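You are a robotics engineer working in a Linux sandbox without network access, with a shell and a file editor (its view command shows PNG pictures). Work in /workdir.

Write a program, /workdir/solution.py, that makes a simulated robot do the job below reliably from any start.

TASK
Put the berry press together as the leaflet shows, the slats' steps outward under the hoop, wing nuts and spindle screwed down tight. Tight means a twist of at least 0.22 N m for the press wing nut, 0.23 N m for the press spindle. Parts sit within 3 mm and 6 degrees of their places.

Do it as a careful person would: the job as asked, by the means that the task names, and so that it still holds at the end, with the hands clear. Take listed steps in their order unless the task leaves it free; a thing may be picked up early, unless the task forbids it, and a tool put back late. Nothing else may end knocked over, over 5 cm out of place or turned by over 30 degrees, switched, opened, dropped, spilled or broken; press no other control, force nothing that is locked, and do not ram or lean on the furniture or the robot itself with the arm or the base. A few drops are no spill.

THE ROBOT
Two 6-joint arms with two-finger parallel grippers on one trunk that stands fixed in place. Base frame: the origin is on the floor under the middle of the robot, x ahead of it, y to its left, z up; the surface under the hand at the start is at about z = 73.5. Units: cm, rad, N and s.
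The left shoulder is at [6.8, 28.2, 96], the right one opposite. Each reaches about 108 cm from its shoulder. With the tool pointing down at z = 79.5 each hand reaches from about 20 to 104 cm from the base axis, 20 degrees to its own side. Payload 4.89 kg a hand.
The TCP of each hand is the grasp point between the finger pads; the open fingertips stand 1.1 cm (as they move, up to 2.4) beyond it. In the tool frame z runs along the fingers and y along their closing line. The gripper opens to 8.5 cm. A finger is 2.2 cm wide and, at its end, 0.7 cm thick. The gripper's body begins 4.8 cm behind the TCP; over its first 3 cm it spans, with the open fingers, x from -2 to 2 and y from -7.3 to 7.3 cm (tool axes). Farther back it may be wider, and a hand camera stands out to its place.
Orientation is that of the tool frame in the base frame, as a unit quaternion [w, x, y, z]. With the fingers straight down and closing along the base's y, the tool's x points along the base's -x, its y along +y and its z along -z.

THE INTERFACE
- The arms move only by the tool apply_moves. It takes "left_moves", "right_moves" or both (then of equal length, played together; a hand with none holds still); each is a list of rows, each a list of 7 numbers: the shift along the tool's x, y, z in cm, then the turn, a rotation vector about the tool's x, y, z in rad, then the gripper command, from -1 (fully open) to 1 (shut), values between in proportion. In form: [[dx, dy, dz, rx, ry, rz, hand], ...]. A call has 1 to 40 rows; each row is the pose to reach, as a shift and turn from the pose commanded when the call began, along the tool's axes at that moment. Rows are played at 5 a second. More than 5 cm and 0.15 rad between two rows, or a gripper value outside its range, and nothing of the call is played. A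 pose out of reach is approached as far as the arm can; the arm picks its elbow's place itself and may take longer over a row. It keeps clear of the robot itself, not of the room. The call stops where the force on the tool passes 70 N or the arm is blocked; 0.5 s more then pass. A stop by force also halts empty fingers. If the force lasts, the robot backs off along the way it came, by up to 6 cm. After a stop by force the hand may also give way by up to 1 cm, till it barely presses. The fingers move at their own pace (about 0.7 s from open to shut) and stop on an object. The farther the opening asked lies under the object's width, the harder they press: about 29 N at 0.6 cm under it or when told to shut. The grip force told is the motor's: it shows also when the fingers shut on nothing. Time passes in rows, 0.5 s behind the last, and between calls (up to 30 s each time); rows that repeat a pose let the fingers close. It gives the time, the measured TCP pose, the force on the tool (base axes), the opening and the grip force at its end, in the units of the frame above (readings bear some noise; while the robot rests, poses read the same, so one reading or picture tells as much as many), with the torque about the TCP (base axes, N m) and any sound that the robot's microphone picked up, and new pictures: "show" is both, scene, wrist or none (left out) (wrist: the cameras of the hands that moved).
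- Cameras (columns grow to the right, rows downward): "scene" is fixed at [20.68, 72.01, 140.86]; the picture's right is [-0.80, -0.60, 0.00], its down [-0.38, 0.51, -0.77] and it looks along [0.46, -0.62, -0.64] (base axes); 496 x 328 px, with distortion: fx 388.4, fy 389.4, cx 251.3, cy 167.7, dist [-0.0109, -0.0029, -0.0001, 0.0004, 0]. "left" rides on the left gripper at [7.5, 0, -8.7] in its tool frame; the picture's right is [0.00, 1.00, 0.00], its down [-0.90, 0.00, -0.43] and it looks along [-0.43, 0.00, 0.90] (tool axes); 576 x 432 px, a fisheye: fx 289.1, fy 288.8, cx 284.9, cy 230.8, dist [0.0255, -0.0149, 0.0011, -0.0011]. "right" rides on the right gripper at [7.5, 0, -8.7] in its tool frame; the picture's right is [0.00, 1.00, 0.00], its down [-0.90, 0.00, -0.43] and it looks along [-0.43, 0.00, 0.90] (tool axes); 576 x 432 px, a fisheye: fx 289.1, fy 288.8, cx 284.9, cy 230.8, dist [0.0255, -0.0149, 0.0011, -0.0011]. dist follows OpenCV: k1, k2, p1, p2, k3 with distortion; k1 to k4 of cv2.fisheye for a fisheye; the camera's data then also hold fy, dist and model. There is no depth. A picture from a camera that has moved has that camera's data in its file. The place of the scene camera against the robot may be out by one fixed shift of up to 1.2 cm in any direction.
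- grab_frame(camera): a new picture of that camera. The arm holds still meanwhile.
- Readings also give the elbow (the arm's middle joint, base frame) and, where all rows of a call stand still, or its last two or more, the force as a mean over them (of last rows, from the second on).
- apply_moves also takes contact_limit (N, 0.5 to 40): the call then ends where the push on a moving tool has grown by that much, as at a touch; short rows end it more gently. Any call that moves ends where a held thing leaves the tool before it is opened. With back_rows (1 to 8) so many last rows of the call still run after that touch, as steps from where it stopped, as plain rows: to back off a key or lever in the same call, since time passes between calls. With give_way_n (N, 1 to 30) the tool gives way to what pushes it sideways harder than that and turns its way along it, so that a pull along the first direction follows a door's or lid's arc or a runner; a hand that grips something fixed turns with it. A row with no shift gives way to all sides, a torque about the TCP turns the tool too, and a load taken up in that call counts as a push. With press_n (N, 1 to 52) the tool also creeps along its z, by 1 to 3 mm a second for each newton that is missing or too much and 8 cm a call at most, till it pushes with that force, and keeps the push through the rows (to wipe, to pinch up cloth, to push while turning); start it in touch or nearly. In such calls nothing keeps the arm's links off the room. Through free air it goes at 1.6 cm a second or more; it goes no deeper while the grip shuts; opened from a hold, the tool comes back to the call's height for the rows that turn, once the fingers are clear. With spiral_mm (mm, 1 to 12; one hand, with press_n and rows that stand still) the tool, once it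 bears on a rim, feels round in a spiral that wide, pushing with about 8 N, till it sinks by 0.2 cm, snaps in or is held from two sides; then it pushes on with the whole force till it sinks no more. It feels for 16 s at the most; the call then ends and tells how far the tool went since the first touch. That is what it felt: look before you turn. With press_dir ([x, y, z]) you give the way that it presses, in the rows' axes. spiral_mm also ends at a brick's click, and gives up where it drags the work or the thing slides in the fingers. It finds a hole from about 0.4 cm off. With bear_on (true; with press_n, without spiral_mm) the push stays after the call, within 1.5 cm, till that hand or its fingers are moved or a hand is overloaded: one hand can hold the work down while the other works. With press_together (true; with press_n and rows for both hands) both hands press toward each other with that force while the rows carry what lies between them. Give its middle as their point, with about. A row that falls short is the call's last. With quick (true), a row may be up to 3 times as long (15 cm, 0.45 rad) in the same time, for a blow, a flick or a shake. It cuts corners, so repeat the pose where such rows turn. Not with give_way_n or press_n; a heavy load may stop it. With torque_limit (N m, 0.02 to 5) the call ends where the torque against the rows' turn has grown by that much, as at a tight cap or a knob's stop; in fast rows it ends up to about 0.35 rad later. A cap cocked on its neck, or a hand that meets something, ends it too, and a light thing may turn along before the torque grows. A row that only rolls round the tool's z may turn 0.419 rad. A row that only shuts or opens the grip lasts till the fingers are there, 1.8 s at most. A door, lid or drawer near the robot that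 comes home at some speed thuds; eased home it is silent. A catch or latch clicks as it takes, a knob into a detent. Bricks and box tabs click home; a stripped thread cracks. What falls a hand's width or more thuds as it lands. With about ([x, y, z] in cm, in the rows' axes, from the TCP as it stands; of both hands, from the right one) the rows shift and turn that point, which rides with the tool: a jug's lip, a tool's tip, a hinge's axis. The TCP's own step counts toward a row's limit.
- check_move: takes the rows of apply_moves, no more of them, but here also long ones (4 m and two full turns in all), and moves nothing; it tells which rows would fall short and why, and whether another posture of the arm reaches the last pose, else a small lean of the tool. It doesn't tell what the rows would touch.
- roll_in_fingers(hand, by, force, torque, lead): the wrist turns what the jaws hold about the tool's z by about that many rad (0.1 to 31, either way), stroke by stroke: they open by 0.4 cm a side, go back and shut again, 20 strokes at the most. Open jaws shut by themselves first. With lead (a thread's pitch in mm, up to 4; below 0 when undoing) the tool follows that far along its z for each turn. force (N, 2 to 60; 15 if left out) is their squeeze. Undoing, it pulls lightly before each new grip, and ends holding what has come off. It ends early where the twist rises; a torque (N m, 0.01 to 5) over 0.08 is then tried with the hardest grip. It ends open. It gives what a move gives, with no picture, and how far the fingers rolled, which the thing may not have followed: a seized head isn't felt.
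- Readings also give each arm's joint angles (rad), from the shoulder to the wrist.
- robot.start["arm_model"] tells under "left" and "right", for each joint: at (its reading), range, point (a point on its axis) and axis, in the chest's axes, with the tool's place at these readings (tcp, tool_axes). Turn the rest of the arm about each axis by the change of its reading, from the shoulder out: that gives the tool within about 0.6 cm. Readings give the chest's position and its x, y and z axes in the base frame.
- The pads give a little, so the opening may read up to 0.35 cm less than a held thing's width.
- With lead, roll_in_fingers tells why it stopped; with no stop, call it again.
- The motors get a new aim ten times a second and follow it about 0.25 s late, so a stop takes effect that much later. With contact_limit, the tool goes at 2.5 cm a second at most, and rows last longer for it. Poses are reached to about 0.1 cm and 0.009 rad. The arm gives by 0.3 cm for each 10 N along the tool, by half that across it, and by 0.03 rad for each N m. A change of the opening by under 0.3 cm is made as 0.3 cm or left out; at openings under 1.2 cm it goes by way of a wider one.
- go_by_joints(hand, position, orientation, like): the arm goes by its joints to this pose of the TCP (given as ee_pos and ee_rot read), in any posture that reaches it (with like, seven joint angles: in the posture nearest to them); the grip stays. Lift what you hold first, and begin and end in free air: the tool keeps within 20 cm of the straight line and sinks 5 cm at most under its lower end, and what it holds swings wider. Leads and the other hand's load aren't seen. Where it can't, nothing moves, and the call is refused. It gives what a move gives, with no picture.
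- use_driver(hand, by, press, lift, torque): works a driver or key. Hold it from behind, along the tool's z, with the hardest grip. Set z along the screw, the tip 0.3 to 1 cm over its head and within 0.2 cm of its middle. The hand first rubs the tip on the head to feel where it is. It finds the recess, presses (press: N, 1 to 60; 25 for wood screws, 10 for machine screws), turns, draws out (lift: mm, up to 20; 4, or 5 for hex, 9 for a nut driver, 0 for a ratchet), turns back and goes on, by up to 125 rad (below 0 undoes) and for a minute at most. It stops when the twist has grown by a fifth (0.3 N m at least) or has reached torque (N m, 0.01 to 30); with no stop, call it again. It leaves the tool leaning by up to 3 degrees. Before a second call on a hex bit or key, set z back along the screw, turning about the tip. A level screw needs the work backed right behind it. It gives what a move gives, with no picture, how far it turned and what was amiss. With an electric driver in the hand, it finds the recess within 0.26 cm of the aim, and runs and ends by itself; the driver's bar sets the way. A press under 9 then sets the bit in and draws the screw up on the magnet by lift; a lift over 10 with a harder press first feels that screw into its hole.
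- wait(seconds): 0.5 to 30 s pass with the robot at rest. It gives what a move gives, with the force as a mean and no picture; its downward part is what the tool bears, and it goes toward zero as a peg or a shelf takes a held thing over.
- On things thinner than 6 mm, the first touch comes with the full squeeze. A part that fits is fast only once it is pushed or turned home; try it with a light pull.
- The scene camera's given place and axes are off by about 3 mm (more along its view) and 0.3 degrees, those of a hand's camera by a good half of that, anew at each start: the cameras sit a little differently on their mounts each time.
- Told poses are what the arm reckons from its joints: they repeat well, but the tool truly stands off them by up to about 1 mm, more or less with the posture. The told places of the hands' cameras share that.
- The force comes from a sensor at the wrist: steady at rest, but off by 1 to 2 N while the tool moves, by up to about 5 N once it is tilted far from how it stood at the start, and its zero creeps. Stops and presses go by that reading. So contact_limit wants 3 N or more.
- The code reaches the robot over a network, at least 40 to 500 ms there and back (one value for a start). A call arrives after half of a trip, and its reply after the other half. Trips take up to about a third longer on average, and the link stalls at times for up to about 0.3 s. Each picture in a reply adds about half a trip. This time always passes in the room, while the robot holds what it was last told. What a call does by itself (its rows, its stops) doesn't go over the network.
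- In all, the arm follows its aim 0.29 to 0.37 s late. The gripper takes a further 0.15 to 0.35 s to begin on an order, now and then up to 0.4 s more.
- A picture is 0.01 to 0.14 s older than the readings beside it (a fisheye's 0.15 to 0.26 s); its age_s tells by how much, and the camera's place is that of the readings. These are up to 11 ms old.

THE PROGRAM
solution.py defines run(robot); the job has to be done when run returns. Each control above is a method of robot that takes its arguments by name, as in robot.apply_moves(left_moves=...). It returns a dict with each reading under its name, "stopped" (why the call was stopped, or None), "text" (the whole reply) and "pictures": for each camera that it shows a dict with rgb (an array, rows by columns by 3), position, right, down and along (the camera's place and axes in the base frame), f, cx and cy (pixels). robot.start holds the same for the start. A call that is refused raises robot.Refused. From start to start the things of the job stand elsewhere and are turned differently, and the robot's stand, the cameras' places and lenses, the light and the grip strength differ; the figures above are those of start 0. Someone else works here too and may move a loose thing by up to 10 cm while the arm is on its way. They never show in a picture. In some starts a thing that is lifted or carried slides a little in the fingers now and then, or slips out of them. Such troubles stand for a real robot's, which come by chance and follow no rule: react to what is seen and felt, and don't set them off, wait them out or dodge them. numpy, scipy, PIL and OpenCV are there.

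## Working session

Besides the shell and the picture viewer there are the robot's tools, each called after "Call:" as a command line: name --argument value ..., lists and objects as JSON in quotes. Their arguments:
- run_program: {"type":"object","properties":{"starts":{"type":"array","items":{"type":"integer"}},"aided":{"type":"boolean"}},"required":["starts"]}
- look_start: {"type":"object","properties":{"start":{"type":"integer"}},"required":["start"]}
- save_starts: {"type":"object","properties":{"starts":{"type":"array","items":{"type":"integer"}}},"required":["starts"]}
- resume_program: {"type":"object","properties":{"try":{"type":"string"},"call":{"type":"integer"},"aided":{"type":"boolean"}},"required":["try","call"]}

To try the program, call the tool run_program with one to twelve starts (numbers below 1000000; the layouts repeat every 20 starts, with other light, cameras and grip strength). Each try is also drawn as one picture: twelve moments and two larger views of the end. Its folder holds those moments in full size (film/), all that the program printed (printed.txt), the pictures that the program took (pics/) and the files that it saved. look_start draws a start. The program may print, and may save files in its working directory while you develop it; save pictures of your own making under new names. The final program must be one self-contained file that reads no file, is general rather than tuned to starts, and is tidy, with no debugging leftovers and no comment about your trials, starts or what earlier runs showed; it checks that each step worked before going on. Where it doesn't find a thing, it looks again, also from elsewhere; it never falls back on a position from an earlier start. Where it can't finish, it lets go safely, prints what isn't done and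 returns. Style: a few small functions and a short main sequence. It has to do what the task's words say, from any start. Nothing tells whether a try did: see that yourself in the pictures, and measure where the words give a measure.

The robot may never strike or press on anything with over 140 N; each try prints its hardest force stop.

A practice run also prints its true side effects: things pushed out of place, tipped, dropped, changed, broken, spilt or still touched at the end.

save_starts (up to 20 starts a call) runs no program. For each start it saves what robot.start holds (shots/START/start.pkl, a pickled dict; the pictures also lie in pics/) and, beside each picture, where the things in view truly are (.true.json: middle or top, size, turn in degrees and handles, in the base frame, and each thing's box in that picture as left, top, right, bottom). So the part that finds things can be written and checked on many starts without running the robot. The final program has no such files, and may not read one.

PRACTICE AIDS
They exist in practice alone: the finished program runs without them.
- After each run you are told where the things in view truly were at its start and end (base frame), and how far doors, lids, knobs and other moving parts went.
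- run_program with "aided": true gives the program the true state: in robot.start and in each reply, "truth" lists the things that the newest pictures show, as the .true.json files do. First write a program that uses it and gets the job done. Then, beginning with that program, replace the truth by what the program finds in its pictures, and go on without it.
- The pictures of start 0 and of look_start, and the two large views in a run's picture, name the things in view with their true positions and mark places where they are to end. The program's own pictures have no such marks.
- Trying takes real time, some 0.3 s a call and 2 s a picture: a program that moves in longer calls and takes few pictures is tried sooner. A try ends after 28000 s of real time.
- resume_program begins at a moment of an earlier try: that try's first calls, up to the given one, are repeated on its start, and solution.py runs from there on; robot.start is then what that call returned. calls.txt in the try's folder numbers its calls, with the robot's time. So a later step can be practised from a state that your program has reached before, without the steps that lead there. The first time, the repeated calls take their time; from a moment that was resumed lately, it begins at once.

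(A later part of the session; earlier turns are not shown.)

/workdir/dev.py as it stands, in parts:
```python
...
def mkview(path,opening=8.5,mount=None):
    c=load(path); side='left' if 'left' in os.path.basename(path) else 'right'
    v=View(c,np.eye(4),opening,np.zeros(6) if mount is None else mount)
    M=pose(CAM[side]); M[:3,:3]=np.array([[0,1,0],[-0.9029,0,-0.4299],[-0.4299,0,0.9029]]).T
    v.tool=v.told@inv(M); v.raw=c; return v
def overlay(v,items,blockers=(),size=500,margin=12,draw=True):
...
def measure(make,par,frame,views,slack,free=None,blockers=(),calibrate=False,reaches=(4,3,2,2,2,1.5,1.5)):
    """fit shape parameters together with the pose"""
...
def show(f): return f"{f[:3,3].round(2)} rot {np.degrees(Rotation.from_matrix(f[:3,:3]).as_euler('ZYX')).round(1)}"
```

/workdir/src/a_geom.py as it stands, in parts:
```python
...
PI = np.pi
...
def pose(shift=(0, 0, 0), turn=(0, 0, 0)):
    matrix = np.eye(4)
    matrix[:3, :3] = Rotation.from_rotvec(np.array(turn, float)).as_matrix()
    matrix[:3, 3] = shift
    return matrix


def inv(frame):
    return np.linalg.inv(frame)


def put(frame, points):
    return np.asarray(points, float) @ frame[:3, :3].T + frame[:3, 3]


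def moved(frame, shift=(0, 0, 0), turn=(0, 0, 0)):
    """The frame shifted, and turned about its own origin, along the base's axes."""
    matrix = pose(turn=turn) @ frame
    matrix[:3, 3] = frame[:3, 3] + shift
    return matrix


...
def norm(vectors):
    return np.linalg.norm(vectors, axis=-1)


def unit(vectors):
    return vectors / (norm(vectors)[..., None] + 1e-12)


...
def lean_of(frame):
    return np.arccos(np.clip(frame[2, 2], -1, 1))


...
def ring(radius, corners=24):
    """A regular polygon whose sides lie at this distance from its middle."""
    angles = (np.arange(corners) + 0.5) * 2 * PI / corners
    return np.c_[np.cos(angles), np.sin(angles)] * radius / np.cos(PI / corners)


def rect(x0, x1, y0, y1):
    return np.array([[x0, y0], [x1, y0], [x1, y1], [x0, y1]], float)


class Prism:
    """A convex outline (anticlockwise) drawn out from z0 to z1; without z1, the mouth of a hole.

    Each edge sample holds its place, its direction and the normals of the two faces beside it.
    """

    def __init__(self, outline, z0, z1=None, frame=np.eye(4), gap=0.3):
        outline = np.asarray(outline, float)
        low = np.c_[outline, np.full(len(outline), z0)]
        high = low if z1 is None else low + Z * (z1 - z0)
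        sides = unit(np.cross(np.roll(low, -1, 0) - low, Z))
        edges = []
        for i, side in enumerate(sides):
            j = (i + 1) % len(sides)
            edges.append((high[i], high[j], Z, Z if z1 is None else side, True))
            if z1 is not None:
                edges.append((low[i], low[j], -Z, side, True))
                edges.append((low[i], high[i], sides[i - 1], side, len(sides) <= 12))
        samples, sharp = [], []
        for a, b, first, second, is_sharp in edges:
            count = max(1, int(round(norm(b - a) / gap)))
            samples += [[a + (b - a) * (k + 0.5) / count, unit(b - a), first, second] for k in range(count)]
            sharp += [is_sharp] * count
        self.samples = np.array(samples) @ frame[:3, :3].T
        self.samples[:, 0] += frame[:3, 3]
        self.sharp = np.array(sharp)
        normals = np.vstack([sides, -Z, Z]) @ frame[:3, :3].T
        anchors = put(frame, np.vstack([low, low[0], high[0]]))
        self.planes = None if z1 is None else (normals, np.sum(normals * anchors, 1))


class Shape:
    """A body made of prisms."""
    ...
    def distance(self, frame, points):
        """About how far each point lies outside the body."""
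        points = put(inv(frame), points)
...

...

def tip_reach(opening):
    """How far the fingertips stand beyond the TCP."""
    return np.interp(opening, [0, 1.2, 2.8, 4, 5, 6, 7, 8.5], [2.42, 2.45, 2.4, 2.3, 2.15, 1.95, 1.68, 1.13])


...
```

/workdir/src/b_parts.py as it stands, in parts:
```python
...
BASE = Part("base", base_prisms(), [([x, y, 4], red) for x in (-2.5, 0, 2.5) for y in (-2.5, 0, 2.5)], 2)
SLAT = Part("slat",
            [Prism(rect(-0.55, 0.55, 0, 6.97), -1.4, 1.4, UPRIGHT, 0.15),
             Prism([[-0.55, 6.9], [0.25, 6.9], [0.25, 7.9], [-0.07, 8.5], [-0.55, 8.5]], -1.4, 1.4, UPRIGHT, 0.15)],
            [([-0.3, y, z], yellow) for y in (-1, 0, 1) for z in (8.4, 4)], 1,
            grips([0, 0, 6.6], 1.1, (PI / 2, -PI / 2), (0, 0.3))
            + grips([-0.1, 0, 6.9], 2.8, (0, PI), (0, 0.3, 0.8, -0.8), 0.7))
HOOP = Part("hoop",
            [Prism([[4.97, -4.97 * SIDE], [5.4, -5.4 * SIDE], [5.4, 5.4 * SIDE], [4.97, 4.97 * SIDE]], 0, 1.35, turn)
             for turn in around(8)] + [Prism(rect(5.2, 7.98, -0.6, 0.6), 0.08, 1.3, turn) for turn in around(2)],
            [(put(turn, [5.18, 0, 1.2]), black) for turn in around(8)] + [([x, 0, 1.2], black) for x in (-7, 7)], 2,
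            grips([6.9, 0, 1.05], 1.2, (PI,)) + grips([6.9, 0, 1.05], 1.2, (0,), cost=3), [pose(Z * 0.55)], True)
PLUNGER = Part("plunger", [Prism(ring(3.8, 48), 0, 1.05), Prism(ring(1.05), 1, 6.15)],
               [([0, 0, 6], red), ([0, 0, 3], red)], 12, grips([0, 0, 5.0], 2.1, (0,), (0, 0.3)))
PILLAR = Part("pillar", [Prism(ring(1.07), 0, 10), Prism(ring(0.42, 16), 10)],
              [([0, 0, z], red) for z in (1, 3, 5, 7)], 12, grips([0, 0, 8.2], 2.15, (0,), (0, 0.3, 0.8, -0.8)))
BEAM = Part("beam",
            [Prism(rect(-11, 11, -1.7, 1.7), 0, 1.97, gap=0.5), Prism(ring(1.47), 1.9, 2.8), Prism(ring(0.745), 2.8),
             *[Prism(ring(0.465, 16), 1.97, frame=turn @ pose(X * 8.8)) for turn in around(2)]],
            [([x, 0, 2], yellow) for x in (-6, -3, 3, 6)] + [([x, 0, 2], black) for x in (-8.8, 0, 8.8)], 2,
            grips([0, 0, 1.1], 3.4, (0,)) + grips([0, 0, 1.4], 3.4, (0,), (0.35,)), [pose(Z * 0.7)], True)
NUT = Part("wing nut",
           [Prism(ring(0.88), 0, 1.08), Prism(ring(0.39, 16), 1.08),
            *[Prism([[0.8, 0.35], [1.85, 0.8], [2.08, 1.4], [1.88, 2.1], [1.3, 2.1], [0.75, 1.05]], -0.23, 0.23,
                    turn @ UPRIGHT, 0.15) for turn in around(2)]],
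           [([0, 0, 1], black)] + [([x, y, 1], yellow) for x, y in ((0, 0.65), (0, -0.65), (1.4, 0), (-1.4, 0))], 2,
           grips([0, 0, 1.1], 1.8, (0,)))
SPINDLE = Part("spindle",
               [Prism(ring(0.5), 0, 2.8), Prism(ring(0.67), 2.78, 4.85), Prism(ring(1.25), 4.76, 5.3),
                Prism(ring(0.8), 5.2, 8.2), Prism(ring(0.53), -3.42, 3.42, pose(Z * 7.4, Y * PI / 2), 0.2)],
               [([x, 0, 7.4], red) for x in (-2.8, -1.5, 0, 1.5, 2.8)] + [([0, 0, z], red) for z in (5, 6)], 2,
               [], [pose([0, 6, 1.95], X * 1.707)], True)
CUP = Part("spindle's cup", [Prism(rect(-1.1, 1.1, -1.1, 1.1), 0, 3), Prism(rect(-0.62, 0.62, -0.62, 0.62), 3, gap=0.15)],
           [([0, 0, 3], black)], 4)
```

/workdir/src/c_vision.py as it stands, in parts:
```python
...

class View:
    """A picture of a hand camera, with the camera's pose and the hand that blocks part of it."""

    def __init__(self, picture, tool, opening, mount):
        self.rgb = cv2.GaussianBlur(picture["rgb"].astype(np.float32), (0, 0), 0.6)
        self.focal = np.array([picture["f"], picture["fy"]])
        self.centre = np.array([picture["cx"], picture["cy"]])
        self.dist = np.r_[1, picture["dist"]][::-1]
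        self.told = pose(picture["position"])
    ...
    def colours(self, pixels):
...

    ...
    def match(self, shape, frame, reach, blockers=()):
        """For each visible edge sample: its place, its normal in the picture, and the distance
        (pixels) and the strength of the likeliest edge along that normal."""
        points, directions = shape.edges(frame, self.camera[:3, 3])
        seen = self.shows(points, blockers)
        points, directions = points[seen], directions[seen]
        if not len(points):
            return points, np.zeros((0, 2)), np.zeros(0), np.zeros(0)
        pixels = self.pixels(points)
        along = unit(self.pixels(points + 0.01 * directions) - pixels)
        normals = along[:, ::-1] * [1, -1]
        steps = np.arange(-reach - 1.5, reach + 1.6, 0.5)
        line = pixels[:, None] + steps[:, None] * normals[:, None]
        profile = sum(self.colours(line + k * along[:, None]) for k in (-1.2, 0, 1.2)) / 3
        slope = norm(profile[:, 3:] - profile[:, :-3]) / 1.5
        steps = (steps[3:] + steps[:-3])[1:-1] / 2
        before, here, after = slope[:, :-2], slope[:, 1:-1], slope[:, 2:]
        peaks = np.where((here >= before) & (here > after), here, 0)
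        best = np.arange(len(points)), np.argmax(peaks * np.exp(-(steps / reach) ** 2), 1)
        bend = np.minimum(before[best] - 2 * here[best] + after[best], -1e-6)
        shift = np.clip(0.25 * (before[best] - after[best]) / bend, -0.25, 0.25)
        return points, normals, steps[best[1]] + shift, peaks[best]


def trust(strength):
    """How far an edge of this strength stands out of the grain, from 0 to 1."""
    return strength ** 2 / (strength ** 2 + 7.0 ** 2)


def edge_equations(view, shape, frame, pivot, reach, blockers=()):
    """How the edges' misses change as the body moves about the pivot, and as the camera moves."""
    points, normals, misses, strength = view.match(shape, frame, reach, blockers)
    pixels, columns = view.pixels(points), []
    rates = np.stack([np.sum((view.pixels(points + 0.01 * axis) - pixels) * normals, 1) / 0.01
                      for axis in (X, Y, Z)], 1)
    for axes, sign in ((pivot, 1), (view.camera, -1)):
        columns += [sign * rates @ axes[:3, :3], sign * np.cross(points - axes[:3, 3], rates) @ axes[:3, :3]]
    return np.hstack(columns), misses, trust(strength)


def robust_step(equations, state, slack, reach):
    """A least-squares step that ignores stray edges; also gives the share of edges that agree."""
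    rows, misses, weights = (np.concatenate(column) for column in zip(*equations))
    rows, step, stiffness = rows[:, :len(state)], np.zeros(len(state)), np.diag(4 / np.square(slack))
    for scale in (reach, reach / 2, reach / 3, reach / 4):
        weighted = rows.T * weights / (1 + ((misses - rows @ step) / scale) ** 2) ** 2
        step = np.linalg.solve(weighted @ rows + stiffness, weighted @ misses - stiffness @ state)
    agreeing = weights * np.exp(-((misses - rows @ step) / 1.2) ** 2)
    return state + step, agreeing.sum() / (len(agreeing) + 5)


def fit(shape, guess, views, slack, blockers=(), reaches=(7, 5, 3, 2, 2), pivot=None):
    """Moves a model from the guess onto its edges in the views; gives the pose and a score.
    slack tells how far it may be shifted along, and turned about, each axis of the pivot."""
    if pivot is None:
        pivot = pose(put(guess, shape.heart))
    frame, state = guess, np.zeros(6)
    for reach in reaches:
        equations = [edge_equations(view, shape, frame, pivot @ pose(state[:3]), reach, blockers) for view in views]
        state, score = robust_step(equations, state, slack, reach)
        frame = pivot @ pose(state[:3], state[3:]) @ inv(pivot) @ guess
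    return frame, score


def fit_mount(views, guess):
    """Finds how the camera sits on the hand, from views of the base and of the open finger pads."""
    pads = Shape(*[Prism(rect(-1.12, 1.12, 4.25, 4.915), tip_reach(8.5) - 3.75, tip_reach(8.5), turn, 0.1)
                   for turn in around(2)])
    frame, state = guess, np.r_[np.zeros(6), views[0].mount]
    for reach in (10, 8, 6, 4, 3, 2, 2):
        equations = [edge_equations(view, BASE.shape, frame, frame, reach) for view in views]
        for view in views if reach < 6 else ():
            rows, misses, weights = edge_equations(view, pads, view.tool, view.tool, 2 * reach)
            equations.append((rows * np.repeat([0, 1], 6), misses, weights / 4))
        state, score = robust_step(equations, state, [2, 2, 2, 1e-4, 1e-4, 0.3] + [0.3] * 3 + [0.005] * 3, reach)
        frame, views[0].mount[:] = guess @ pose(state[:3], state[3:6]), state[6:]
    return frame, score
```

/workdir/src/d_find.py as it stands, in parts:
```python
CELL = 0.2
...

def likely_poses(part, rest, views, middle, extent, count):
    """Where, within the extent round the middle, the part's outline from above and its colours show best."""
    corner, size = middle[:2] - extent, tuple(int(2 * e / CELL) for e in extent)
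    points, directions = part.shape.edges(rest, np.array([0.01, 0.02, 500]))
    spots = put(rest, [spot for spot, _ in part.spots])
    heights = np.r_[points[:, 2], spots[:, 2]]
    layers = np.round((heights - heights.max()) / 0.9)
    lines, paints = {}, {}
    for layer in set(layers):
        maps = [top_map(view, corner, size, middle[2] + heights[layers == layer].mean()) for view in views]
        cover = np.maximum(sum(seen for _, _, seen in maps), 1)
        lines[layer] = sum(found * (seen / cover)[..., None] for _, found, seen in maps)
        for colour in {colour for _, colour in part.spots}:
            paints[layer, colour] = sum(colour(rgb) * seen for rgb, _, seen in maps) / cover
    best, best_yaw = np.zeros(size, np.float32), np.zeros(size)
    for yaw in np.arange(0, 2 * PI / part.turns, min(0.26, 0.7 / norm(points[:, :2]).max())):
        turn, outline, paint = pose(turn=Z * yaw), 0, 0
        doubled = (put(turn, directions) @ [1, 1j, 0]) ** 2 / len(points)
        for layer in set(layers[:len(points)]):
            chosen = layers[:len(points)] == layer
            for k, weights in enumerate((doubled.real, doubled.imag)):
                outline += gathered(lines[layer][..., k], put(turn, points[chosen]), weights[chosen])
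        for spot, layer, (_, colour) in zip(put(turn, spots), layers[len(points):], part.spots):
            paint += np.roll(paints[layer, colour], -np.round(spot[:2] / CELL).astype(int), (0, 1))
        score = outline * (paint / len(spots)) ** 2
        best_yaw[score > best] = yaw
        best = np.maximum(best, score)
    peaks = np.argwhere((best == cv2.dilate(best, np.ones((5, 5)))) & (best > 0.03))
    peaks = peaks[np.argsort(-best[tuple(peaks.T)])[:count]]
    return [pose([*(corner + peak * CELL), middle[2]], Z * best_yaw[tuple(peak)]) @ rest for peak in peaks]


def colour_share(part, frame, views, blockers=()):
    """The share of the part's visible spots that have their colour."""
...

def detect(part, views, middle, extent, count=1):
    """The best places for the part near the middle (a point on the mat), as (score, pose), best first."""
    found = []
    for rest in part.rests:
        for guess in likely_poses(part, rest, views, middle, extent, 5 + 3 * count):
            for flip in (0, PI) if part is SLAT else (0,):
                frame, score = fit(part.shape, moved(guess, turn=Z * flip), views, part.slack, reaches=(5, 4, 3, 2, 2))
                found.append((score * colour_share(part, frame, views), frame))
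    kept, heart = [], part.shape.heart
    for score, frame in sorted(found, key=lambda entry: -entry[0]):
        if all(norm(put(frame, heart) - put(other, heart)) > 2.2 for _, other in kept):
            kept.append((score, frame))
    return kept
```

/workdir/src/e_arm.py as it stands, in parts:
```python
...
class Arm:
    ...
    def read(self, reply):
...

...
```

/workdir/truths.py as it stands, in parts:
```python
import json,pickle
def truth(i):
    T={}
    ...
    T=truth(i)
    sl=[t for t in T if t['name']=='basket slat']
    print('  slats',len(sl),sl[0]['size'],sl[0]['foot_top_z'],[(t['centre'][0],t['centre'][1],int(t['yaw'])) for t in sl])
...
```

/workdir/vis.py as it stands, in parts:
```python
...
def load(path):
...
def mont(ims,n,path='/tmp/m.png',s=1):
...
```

```bash
cd /workdir; cat > /tmp/det.py <<'E'
from dev import *
from truths import truth
NAMES={'basket slat':SLAT,'basket hoop':HOOP,'pressing plunger':PLUNGER,'press pillar':PILLAR,'press beam':BEAM,'press wing nut':NUT}
for i in (1,4,8,13,14,19):
    d=f'runs/004_start{i}'; cal=pickle.load(open(glob.glob(d+'/**/cal.pkl',recursive=True)[0],'rb'))
    T=truth(i); o=''
    for side,parts,y in (('left',[(SLAT,8),(HOOP,1)],28),('right',[(PLUNGER,1),(PILLAR,2),(BEAM,1),(NUT,2),(SPINDLE,1),(CUP,1)],-26)):
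        m,b,s,res,lag=cal[side]
        if 'q' not in sys.argv: print(i,side[0],m[:3].round(2),b[:3,3].round(2),round(s,2),np.abs(np.array(res)[:,:2]).max().round(2))
        V=[mkview(f,mount=m) for f in sorted(glob.glob(f'{d}/pics/*{side}.png'))[-2:]]
        for part,n in parts:
            t=time.time(); r=detect(part,V,put(b,[-5,y,0]),(27,32),n)
            ts=[np.array(x['centre']) for x in T if NAMES.get(x['name']) is part]
            err=max([min(norm(put(f,part.shape.heart)-c) for _,f in r[:n]) for c in ts] or [0])
            o+=f" {part.name[:5]} {r[n-1][0]:.2f}/{r[n][0] if len(r)>n else 0:.2f} e{err:.2f} {time.time()-t:.0f}s"
    print(o,flush=True)
E
python3 - < /tmp/det.py
```

```text
1 l [-0.01 -0.03  0.22] [67.49  6.4  74.32] 0.61 0.01
1 r [ 0.17  0.16 -0.05] [67.5   6.34 74.15] 0.59 0.02
 slat 0.39/0.39 e6.79 1s hoop 0.62/0.00 e0.16 1s plung 0.81/0.32 e0.27 0s pilla 0.82/0.35 e0.27 0s beam 0.83/0.42 e0.17 1s wing  0.67/0.34 e0.26 0s spind 0.41/0.31 e0.00 1s spind 0.56/0.40 e0.00 0s
4 l [-0.03  0.05 -0.11] [62.5  -8.54 74.18] 0.61 0.01
4 r [ 0.19  0.02 -0.25] [62.5  -8.51 74.25] 0.61 0.01
 slat 0.50/0.34 e0.39 2s hoop 0.58/0.00 e0.12 1s plung 0.82/0.36 e0.17 0s pilla 0.88/0.43 e0.15 0s beam 0.84/0.33 e0.13 1s wing  0.61/0.37 e0.10 0s spind 0.54/0.37 e0.00 1s spind 0.57/0.53 e0.00 0s
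8 l [-0.12  0.05  0.29] [77.51  1.48 74.23] 0.62 0.01
8 r [ 0.1  -0.01  0.12] [77.52  1.5  74.19] 0.62 0.02
 slat 0.63/0.48 e0.23 1s hoop 0.63/0.00 e0.05 1s plung 0.86/0.35 e0.27 0s pilla 0.90/0.40 e0.24 0s beam 0.85/0.38 e0.27 1s wing  0.65/0.36 e0.18 0s spind 0.32/0.31 e0.00 1s spind 0.55/0.47 e0.00 0s
13 l [-0.01 -0.09  0.41] [67.52 -8.5  74.24] 0.6 0.02
13 r [-0.07 -0.27  0.05] [67.54 -8.53 74.32] 0.62 0.01
 slat 0.61/0.39 e0.32 1s hoop 0.55/0.00 e0.30 1s plung 0.79/0.34 e0.12 0s pilla 0.91/0.58 e0.08 0s beam 0.84/0.31 e0.12 1s wing  0.74/0.50 e0.08 0s spind 0.67/0.35 e0.00 1s spind 0.61/0.48 e0.00 0s
14 l [-0.14  0.01 -0.05] [77.52 11.44 74.21] 0.61 0.04
14 r [0.09 0.06 0.12] [77.53 11.39 74.29] 0.63 0.02
 slat 0.61/0.38 e0.22 1s hoop 0.63/0.00 e0.10 1s plung 0.84/0.32 e0.23 0s pilla 0.90/0.45 e0.17 0s beam 0.85/0.30 e0.15 1s wing  0.77/0.38 e0.15 0s spind 0.53/0.34 e0.00 1s spind 0.55/0.44 e0.00 0s
19 l [-0.06  0.05  0.36] [72.33 -9.91 74.29] 0.6 0.03
19 r [ 0.12 -0.37  0.07] [ 72.23 -10.24  73.83] 0.36 0.15
 slat 0.64/0.34 e0.33 1s hoop 0.64/0.00 e0.25 1s plung 0.75/0.34 e0.73 0s pilla 0.76/0.37 e0.77 0s beam 0.87/0.39 e0.74 1s wing  0.77/0.39 e0.71 0s spind 0.70/0.34 e0.00 1s spind 0.56/0.45 e0.00 0s
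```

```bash
cd /workdir; cat > /tmp/t.py <<'E'
from dev import *
ims=[]
for i,side,part,n,y in ((1,'left',SLAT,8,28),(1,'right',SPINDLE,1,-26),(8,'right',SPINDLE,1,-26),(4,'right',SPINDLE,1,-26),(4,'right',CUP,1,-26)):
    d=f'runs/004_start{i}'; cal=pickle.load(open(glob.glob(d+'/**/cal.pkl',recursive=True)[0],'rb'))
    m,b,s,res,lag=cal[side]
    V=[mkview(f,mount=m) for f in sorted(glob.glob(f'{d}/pics/*{side}.png'))[-2:]]
    r=detect(part,V,put(b,[-5,y,0]),(27,32),n); print(show(r[0][1]))
    ims+=[overlay(v,[(part.shape,f) for _,f in r[:n]],size=330) for v in V]
mont(ims[::2]+ims[1::2],5)
E
python3 - < /tmp/t.py
```

```text
[67.52 32.33 74.32] rot [179.4  -0.1   0.1]
[ 61.31 -30.9   75.53] rot [20.4 -4.5 94. ]
[78.47  6.94 76.75] rot [ 12.    0.5 100.6]
[ 52.41 -55.12  75.08] rot [109.4  -4.5  89.5]
[ 59.37 -46.88  74.25] rot [88.8  0.  -0. ]
```

View /tmp/m.png

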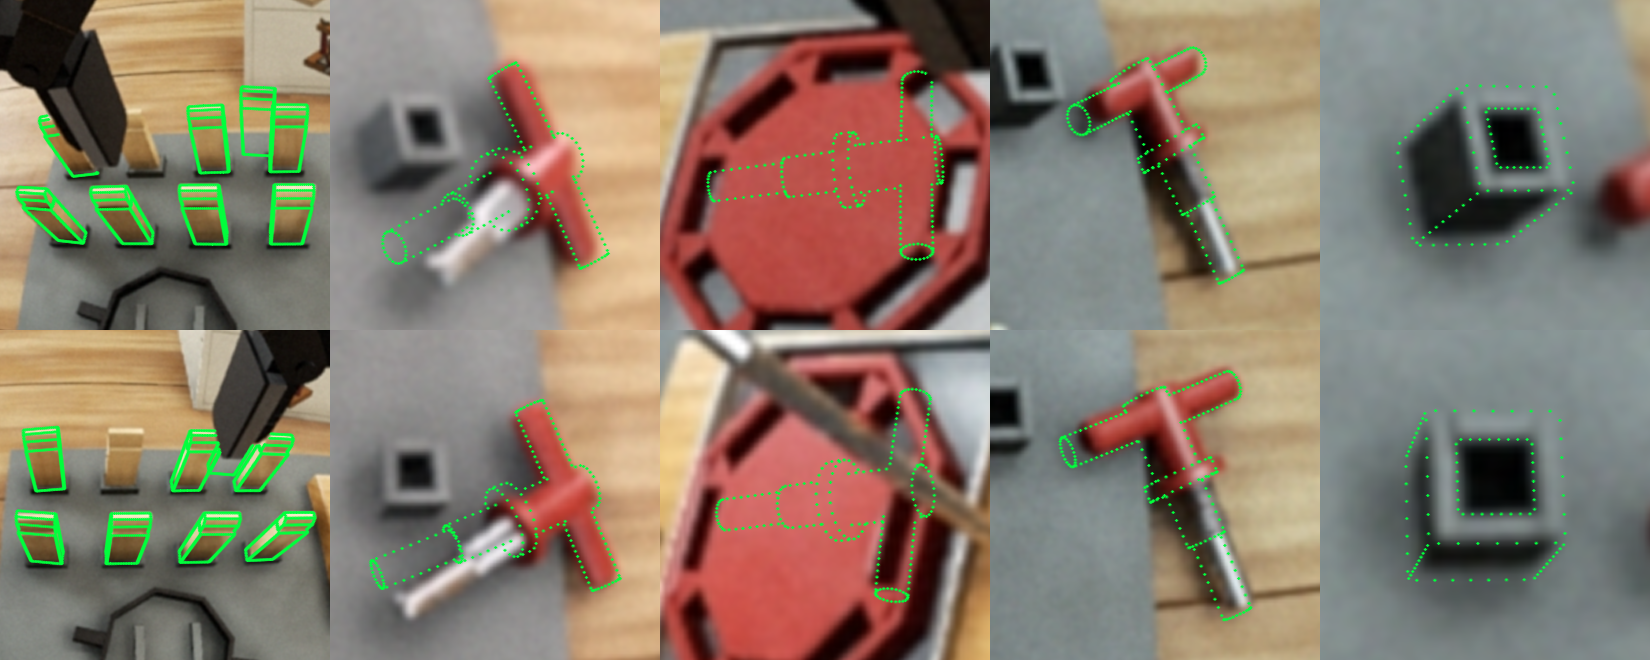

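```bash
cd /workdir; python3 - <<'E'
s=open('src/c_vision.py').read()
i=s.index('def fit(shape');j=s.index('def fit_mount')
s=s[:i]+'''def fit(shape, guess, views, slack, blockers=(), pivot=None, retries=0):
    """Moves a model from the guess onto its edges in the views; gives the pose and a score.
    slack tells how far it may be shifted along, and turned about, each axis of the pivot.
    Retries start anew from poses round the best one so far."""
    if pivot is None:
        pivot = pose(put(guess, shape.heart))

    def placed(state):
        return pivot @ pose(state[:3], state[3:]) @ inv(pivot) @ guess

    def settle(state):
        for reach in (6, 4, 3, 2, 2):
            equations = [edge_equations(view, shape, placed(state), pivot @ pose(state[:3]), reach, blockers)
                         for view in views]
            state, score = robust_step(equations, state, slack, reach)
        return state, score

    state, score = settle(np.zeros(6))
    hops = [hop for hop, room in zip(np.diag([0.45] * 3 + [0.14] * 3), slack) if room > hop.sum() / 2]
    for _ in range(retries):
        other, better = max((settle(state + sign * hop) for hop in hops for sign in (1, -1)), key=lambda s: s[1])
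        if better < score + 0.02:
            break
        state, score = other, better
    return placed(state), score


'''+s[j:]
open('src/c_vision.py','w').write(s)
s=open('src/d_find.py').read()
i=s.index('def detect')
s=s[:i]+'''def locate(part, guess, views, blockers=(), retries=0):
    """The part's pose near a guess, and a score from its edges and colours."""
    frame, score = fit(part.shape, guess, views, part.slack, blockers, retries=retries)
    return frame, score * colour_share(part, frame, views, blockers)


def detect(part, views, middle, extent, count=1, others=()):
    """Up to count places, clear of the other bodies, where the part shows near the middle (a point
    on the mat); as (pose, score), the best first."""
    guesses = [moved(guess, turn=Z * flip) for rest in part.rests
               for guess in likely_poses(part, rest, views, middle, extent, others)[:2 + 4 * count]
               for flip in ((0, PI) if part is SLAT else (0,))]
    found = sorted((locate(part, guess, views, others) for guess in guesses), key=lambda entry: -entry[1])
    kept, heart = [], part.shape.heart
    for frame, _ in found:
        if len(kept) <= count and all(norm(put(frame, heart) - put(other, heart)) > 2.2 for other, _ in kept):
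            kept.append(locate(part, frame, views, others, retries=3))
    return sorted(kept, key=lambda entry: -entry[1])


'''
s=s.replace("middle, extent, count):","middle, extent, others):")
s=s.replace('''    peaks = peaks[np.argsort(-best[tuple(peaks.T)])[:count]]
    return [pose([*(corner + peak * CELL), middle[2]], Z * best_yaw[tuple(peak)]) @ rest for peak in peaks]
''','''    frames = [pose([*(corner + peak * CELL), middle[2]], Z * best_yaw[tuple(peak)]) @ rest
              for peak in peaks[np.argsort(-best[tuple(peaks.T)])[:150]]]
    return [frame for frame in frames if gap_to(others, put(frame, [part.shape.heart])) > 0.3]
''')
open('src/d_find.py','w').write(s)
s=open('src/a_geom.py').read()
s=s.replace('''def tip_reach(''','''def gap_to(bodies, points):
    """The least distance from the points to any of the bodies, which are (shape, pose) pairs."""
    return min((shape.distance(frame, points).min() for shape, frame in bodies), default=99.0)


def tip_reach(''')
open('src/a_geom.py','w').write(s)
s=open('src/b_parts.py').read()
s=s.replace("[], [pose([0, 6, 1.95], X * 1.707)], True)","[], [pose(Z * 0.85, X * (PI / 2 + rise)) @ pose(-Z * 7.4) for rise in (-0.05, 0.15, 0.4, 0.65, 0.9)], True)")
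s=s.replace("[Prism(rect(-1.1, 1.1, -1.1, 1.1), 0, 3), Prism(rect(-0.62, 0.62, -0.62, 0.62), 3, gap=0.15)]","[Prism(rect(-1, 1, -1, 1), 0, 2.8), Prism(rect(-0.58, 0.58, -0.58, 0.58), 2.8, gap=0.15)]").replace("([0, 0, 3], black)","([0, 0, 2.8], black)")
open('src/b_parts.py','w').write(s)
E
cat > /tmp/t.py <<'E'
from dev import *
import inspect
from truths import truth
D=lambda f:{k:v.default for k,v in inspect.signature(f).parameters.items()}
mr=np.array([ 0.19,-0.011,-0.133,-0.003,-0.001,0.002])
VR=lambda *n,r='003':[mkview(f'runs/{r}_start0/pics/{i:03d}_right.png',mount=mr) for i in n]
V=VR(97,100,102,90,93)+VR(23,30,32,r='002')
def cup(a=1.,h=2.8,b=.58): return Shape(Prism(rect(-a,a,-a,a),0,h),Prism(rect(-b,b,-b,b),h,gap=.15))
fr,s=fit(cup(),pose([64.5,-32,74.4]),V,[1,1,1e-3,1e-4,1e-4,.1],retries=2);measure(cup,D(cup),fr,V,[1,1,1e-3,1e-4,1e-4,.1],reaches=(6,5,4,3,2,2))
ims=[]
for i in range(20):
    b=[t for t in truth(i) if 'base' in t['name']][0]; b=pose([b['centre'][0]+1.1,b['centre'][1],74.4])
    V=[mkview(f'shots/{i}/pics/000_right.png')]
    if i in (1,4,8,13,14,19):
        d=f'runs/004_start{i}'; m=pickle.load(open(glob.glob(d+'/**/cal.pkl',recursive=True)[0],'rb'))['right'][0]
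        V=[mkview(f,mount=m) for f in sorted(glob.glob(f'{d}/pics/*right.png'))[-2:]]
    r=detect(SPINDLE,V,put(b,[-5,-30,0]),(22,22),1,[(BASE.shape,b)]); f=r[0][0]
    print(i,[round(float(s),2) for _,s in r],'rise',np.degrees(np.arcsin(-f[2,2])).round(),'roll',np.degrees(np.arcsin(f[2,0])).round(),'bar',(put(f,[0,0,7.4])-b[:3,3]).round(1))
    ims.append(overlay(V[-1],[(SPINDLE.shape,f)],size=220))
mont(ims,7)
E
python3 - < /tmp/t.py
```

```text
{'a': 1.024, 'h': 2.513, 'b': 0.615} [ 64.49 -32.04  74.4 ] rot [ 0.6  0.  -0. ] mount [ 0.19  -0.011 -0.133 -0.003 -0.001  0.002]
0 [0.61, 0.47] rise 11.0 roll 3.0 bar [ -9.3 -35.6   0.7]
1 [0.54, 0.32] rise 26.0 roll 13.0 bar [ -3.5 -44.4   0.4]
2 [0.64, 0.45] rise 8.0 roll 1.0 bar [ -8.3 -39.    0.6]
3 [0.5, 0.41] rise 52.0 roll -13.0 bar [ -5.2 -42.2   0.8]
4 [0.6, 0.39] rise -10.0 roll 15.0 bar [ -3.  -44.5   0.5]
5 [0.52, 0.42] rise -1.0 roll -6.0 bar [ -7.7 -45.2   0.9]
6 [0.43, 0.34] rise 59.0 roll -2.0 bar [ -1.9 -43.    0.5]
7 [0.63, 0.45] rise 5.0 roll 1.0 bar [ -7.1 -38.    0.6]
8 [0.25, 0.25] rise 14.0 roll -3.0 bar [  9.2 -39.    0.9]
9 [0.38, 0.34] rise 23.0 roll 4.0 bar [ -1.3 -42.5   1. ]
10 [0.39, 0.39] rise 53.0 roll -2.0 bar [ 13.4 -33.3   0.8]
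11 [0.59, 0.39] rise 66.0 roll -1.0 bar [-11.6 -41.9   0.6]
12 [0.62, 0.55] rise 49.0 roll 1.0 bar [ -7.6 -42.    0.9]
13 [0.7, 0.51] rise -2.0 roll 1.0 bar [  0.1 -41.9   0.9]
14 [0.55, 0.54] rise 53.0 roll 1.0 bar [-19.2 -42.6   1. ]
15 [0.39, 0.37] rise 59.0 roll 5.0 bar [ 10.9 -43.1   0.5]
16 [0.61, 0.54] rise 7.0 roll 14.0 bar [ -7.3 -44.2   0.3]
17 [0.66, 0.45] rise 18.0 roll 14.0 bar [ -0.7 -45.1   0.4]
18 [0.63, 0.46] rise 3.0 roll 2.0 bar [ -4.2 -41.2   1.2]
19 [0.71, 0.51] rise -1.0 roll -3.0 bar [ -7.4 -42.3   0.3]
```

View /tmp/m.png

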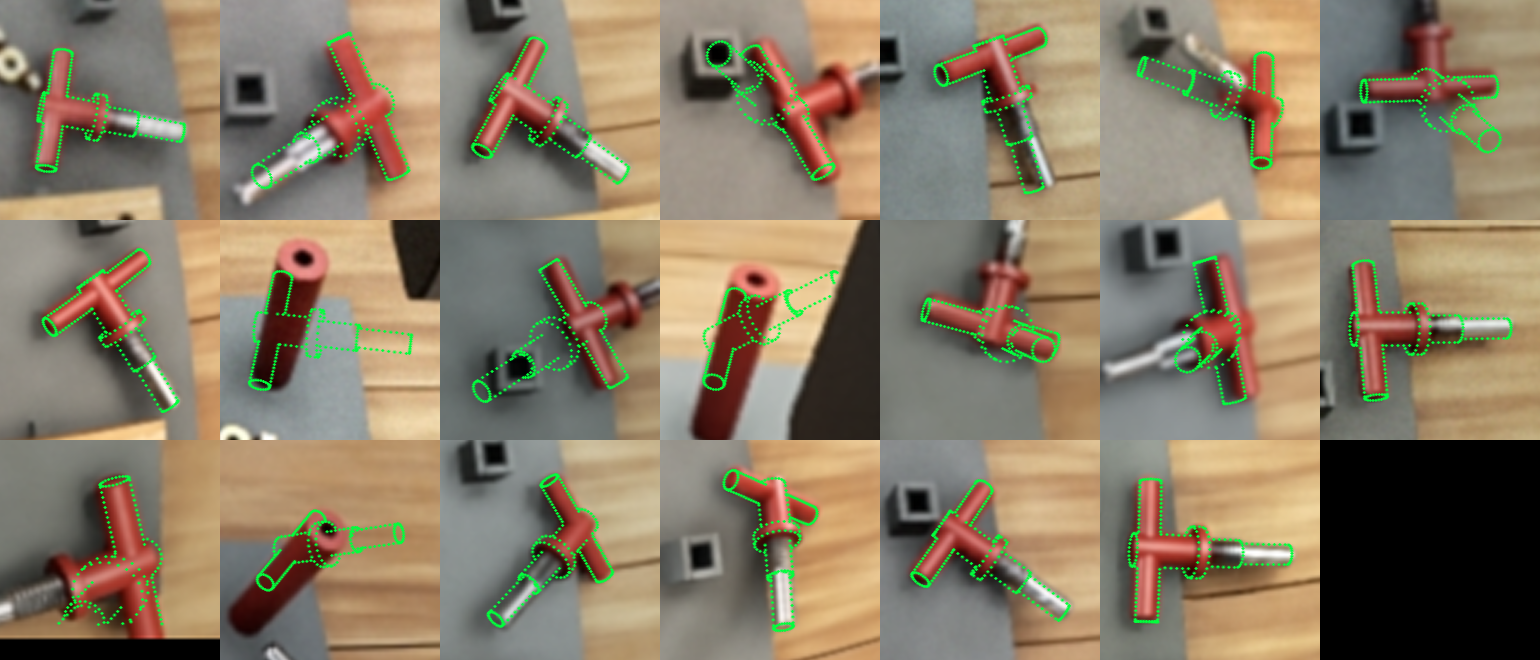

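```bash
cd /workdir; python3 - <<'E'
s=open('src/a_geom.py').read()
s=s.replace('''            samples += [[a + (b - a) * (k + 0.5) / count, unit(b - a), first, second] for k in range(count)]
''','''            piece = (b - a) / count
            samples += [[a + piece * (k + 0.5), piece / gap, first, second] for k in range(count)]
''').replace("Each edge sample holds its place, its direction and the normals of the two faces beside it.","Each edge sample holds its place, its direction (as long as its weight) and the normals of the\n    two faces beside it.")
open('src/a_geom.py','w').write(s)
s=open('src/c_vision.py').read()
s=s.replace('''        return points, normals, steps[best[1]] + shift, peaks[best]
''','''        trust = peaks[best] ** 2 / (peaks[best] ** 2 + GRAIN ** 2)
        return points, normals, steps[best[1]] + shift, trust * norm(directions) / norm(directions).mean()
''').replace("(pixels) and the strength of the likeliest edge along that normal.","(pixels) and the weight of the likeliest edge along that normal.")
i=s.index('def trust');j=s.index('def edge_equations');s=s[:i]+s[j:]
s=s.replace("misses, strength = view","misses, weights = view").replace("misses, trust(strength)","misses, weights")
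s=s.replace("class View:","GRAIN = 7.0\n\n\nclass View:")
open('src/c_vision.py','w').write(s)
s=open('src/d_find.py').read()
s=s.replace("    for yaw in np.arange(0, 2 * PI / part.turns, min(","    turns = part.turns if lean_of(rest) < 0.1 else 1\n    for yaw in np.arange(0, 2 * PI / turns, min(")
s=s.replace("doubled = (put(turn, directions) @ [1, 1j, 0]) ** 2 / len(points)","doubled = (put(turn, directions) @ [1, 1j, 0]) ** 2 / norm(directions) / norm(directions).sum()")
s=s.replace("0.7 / norm(points[:, :2]).max()","1.0 / norm(points[:, :2]).max()")
open('src/d_find.py','w').write(s)
s=open('src/b_parts.py').read()
s=s.replace("[Prism(rect(-1, 1, -1, 1), 0, 2.8), Prism(rect(-0.58, 0.58, -0.58, 0.58), 2.8, gap=0.15)]","[Prism(ring(1.02, 4), 0, 2.5), Prism(ring(0.61, 4), 2.5, gap=0.15)]").replace("([0, 0, 2.8], black)","([0, 0, 2.5], black)")
s=s.replace("pose(Z * 7.4, Y * PI / 2), 0.2)","pose(Z * 7.4, Y * PI / 2))").replace("[pose(Z * 0.85, X * (PI / 2 + rise)) @ pose(-Z * 7.4) for rise in (-0.05, 0.15, 0.4, 0.65, 0.9)]","[pose(Z * z, X * (PI / 2 + rise)) @ pose(-Z * 7.4) for z, rise in ((0.7, -0.05), (0.6, 0.17), (0.1, 0.45))]")
open('src/b_parts.py','w').write(s)
E
sed -i '/measure(cup/d; s/size=220/size=200/' /tmp/t.py; python3 - < /tmp/t.py
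```

```text
0 [0.61, 0.48] rise 9.0 roll 2.0 bar [ -9.3 -35.7   0.6]
1 [0.53, 0.28] rise 9.0 roll 18.0 bar [ -3.6 -44.2   0.7]
2 [0.63, 0.4] rise 8.0 roll 1.0 bar [ -8.3 -39.1   0.5]
3 [0.63, 0.36] rise 3.0 roll -1.0 bar [ -5.4 -42.5   0.8]
4 [0.55, 0.27] rise -7.0 roll 6.0 bar [ -3.1 -44.2   0.6]
5 [0.53, 0.3] rise 24.0 roll -5.0 bar [ -7.4 -45.7   0.2]
6 [0.6, 0.29] rise 6.0 roll -1.0 bar [ -1.6 -43.    0.7]
7 [0.6, 0.3] rise 6.0 roll 2.0 bar [ -7.1 -37.9   0.7]
8 [0.55, 0.28] rise 21.0 roll -5.0 bar [ -2.9 -46.9  -0.2]
9 [0.58, 0.27] rise -1.0 roll 6.0 bar [ -1.4 -42.6   0.7]
10 [0.38, 0.31] rise 3.0 roll -2.0 bar [ 13.9 -33.5   0.3]
11 [0.67, 0.37] rise 24.0 roll 3.0 bar [-11.4 -42.1   0.1]
12 [0.57, 0.28] rise 21.0 roll 2.0 bar [ -7.6 -42.3   0.3]
13 [0.7, 0.21] rise -2.0 roll 1.0 bar [  0.1 -41.9   0.9]
14 [0.55, 0.2] rise 8.0 roll -1.0 bar [-19.2 -42.5   1. ]
15 [0.55, 0.34] rise 15.0 roll -11.0 bar [ -0.6 -44.5   0.3]
16 [0.56, 0.28] rise 33.0 roll -2.0 bar [ -7.2 -44.6  -0.4]
17 [0.66, 0.3] rise 18.0 roll 14.0 bar [ -0.8 -45.    0.5]
18 [0.63, 0.37] rise 7.0 roll 0.0 bar [ -4.1 -41.5   0.7]
19 [0.71, 0.23] rise -2.0 roll -2.0 bar [ -7.4 -42.3   0.3]
```

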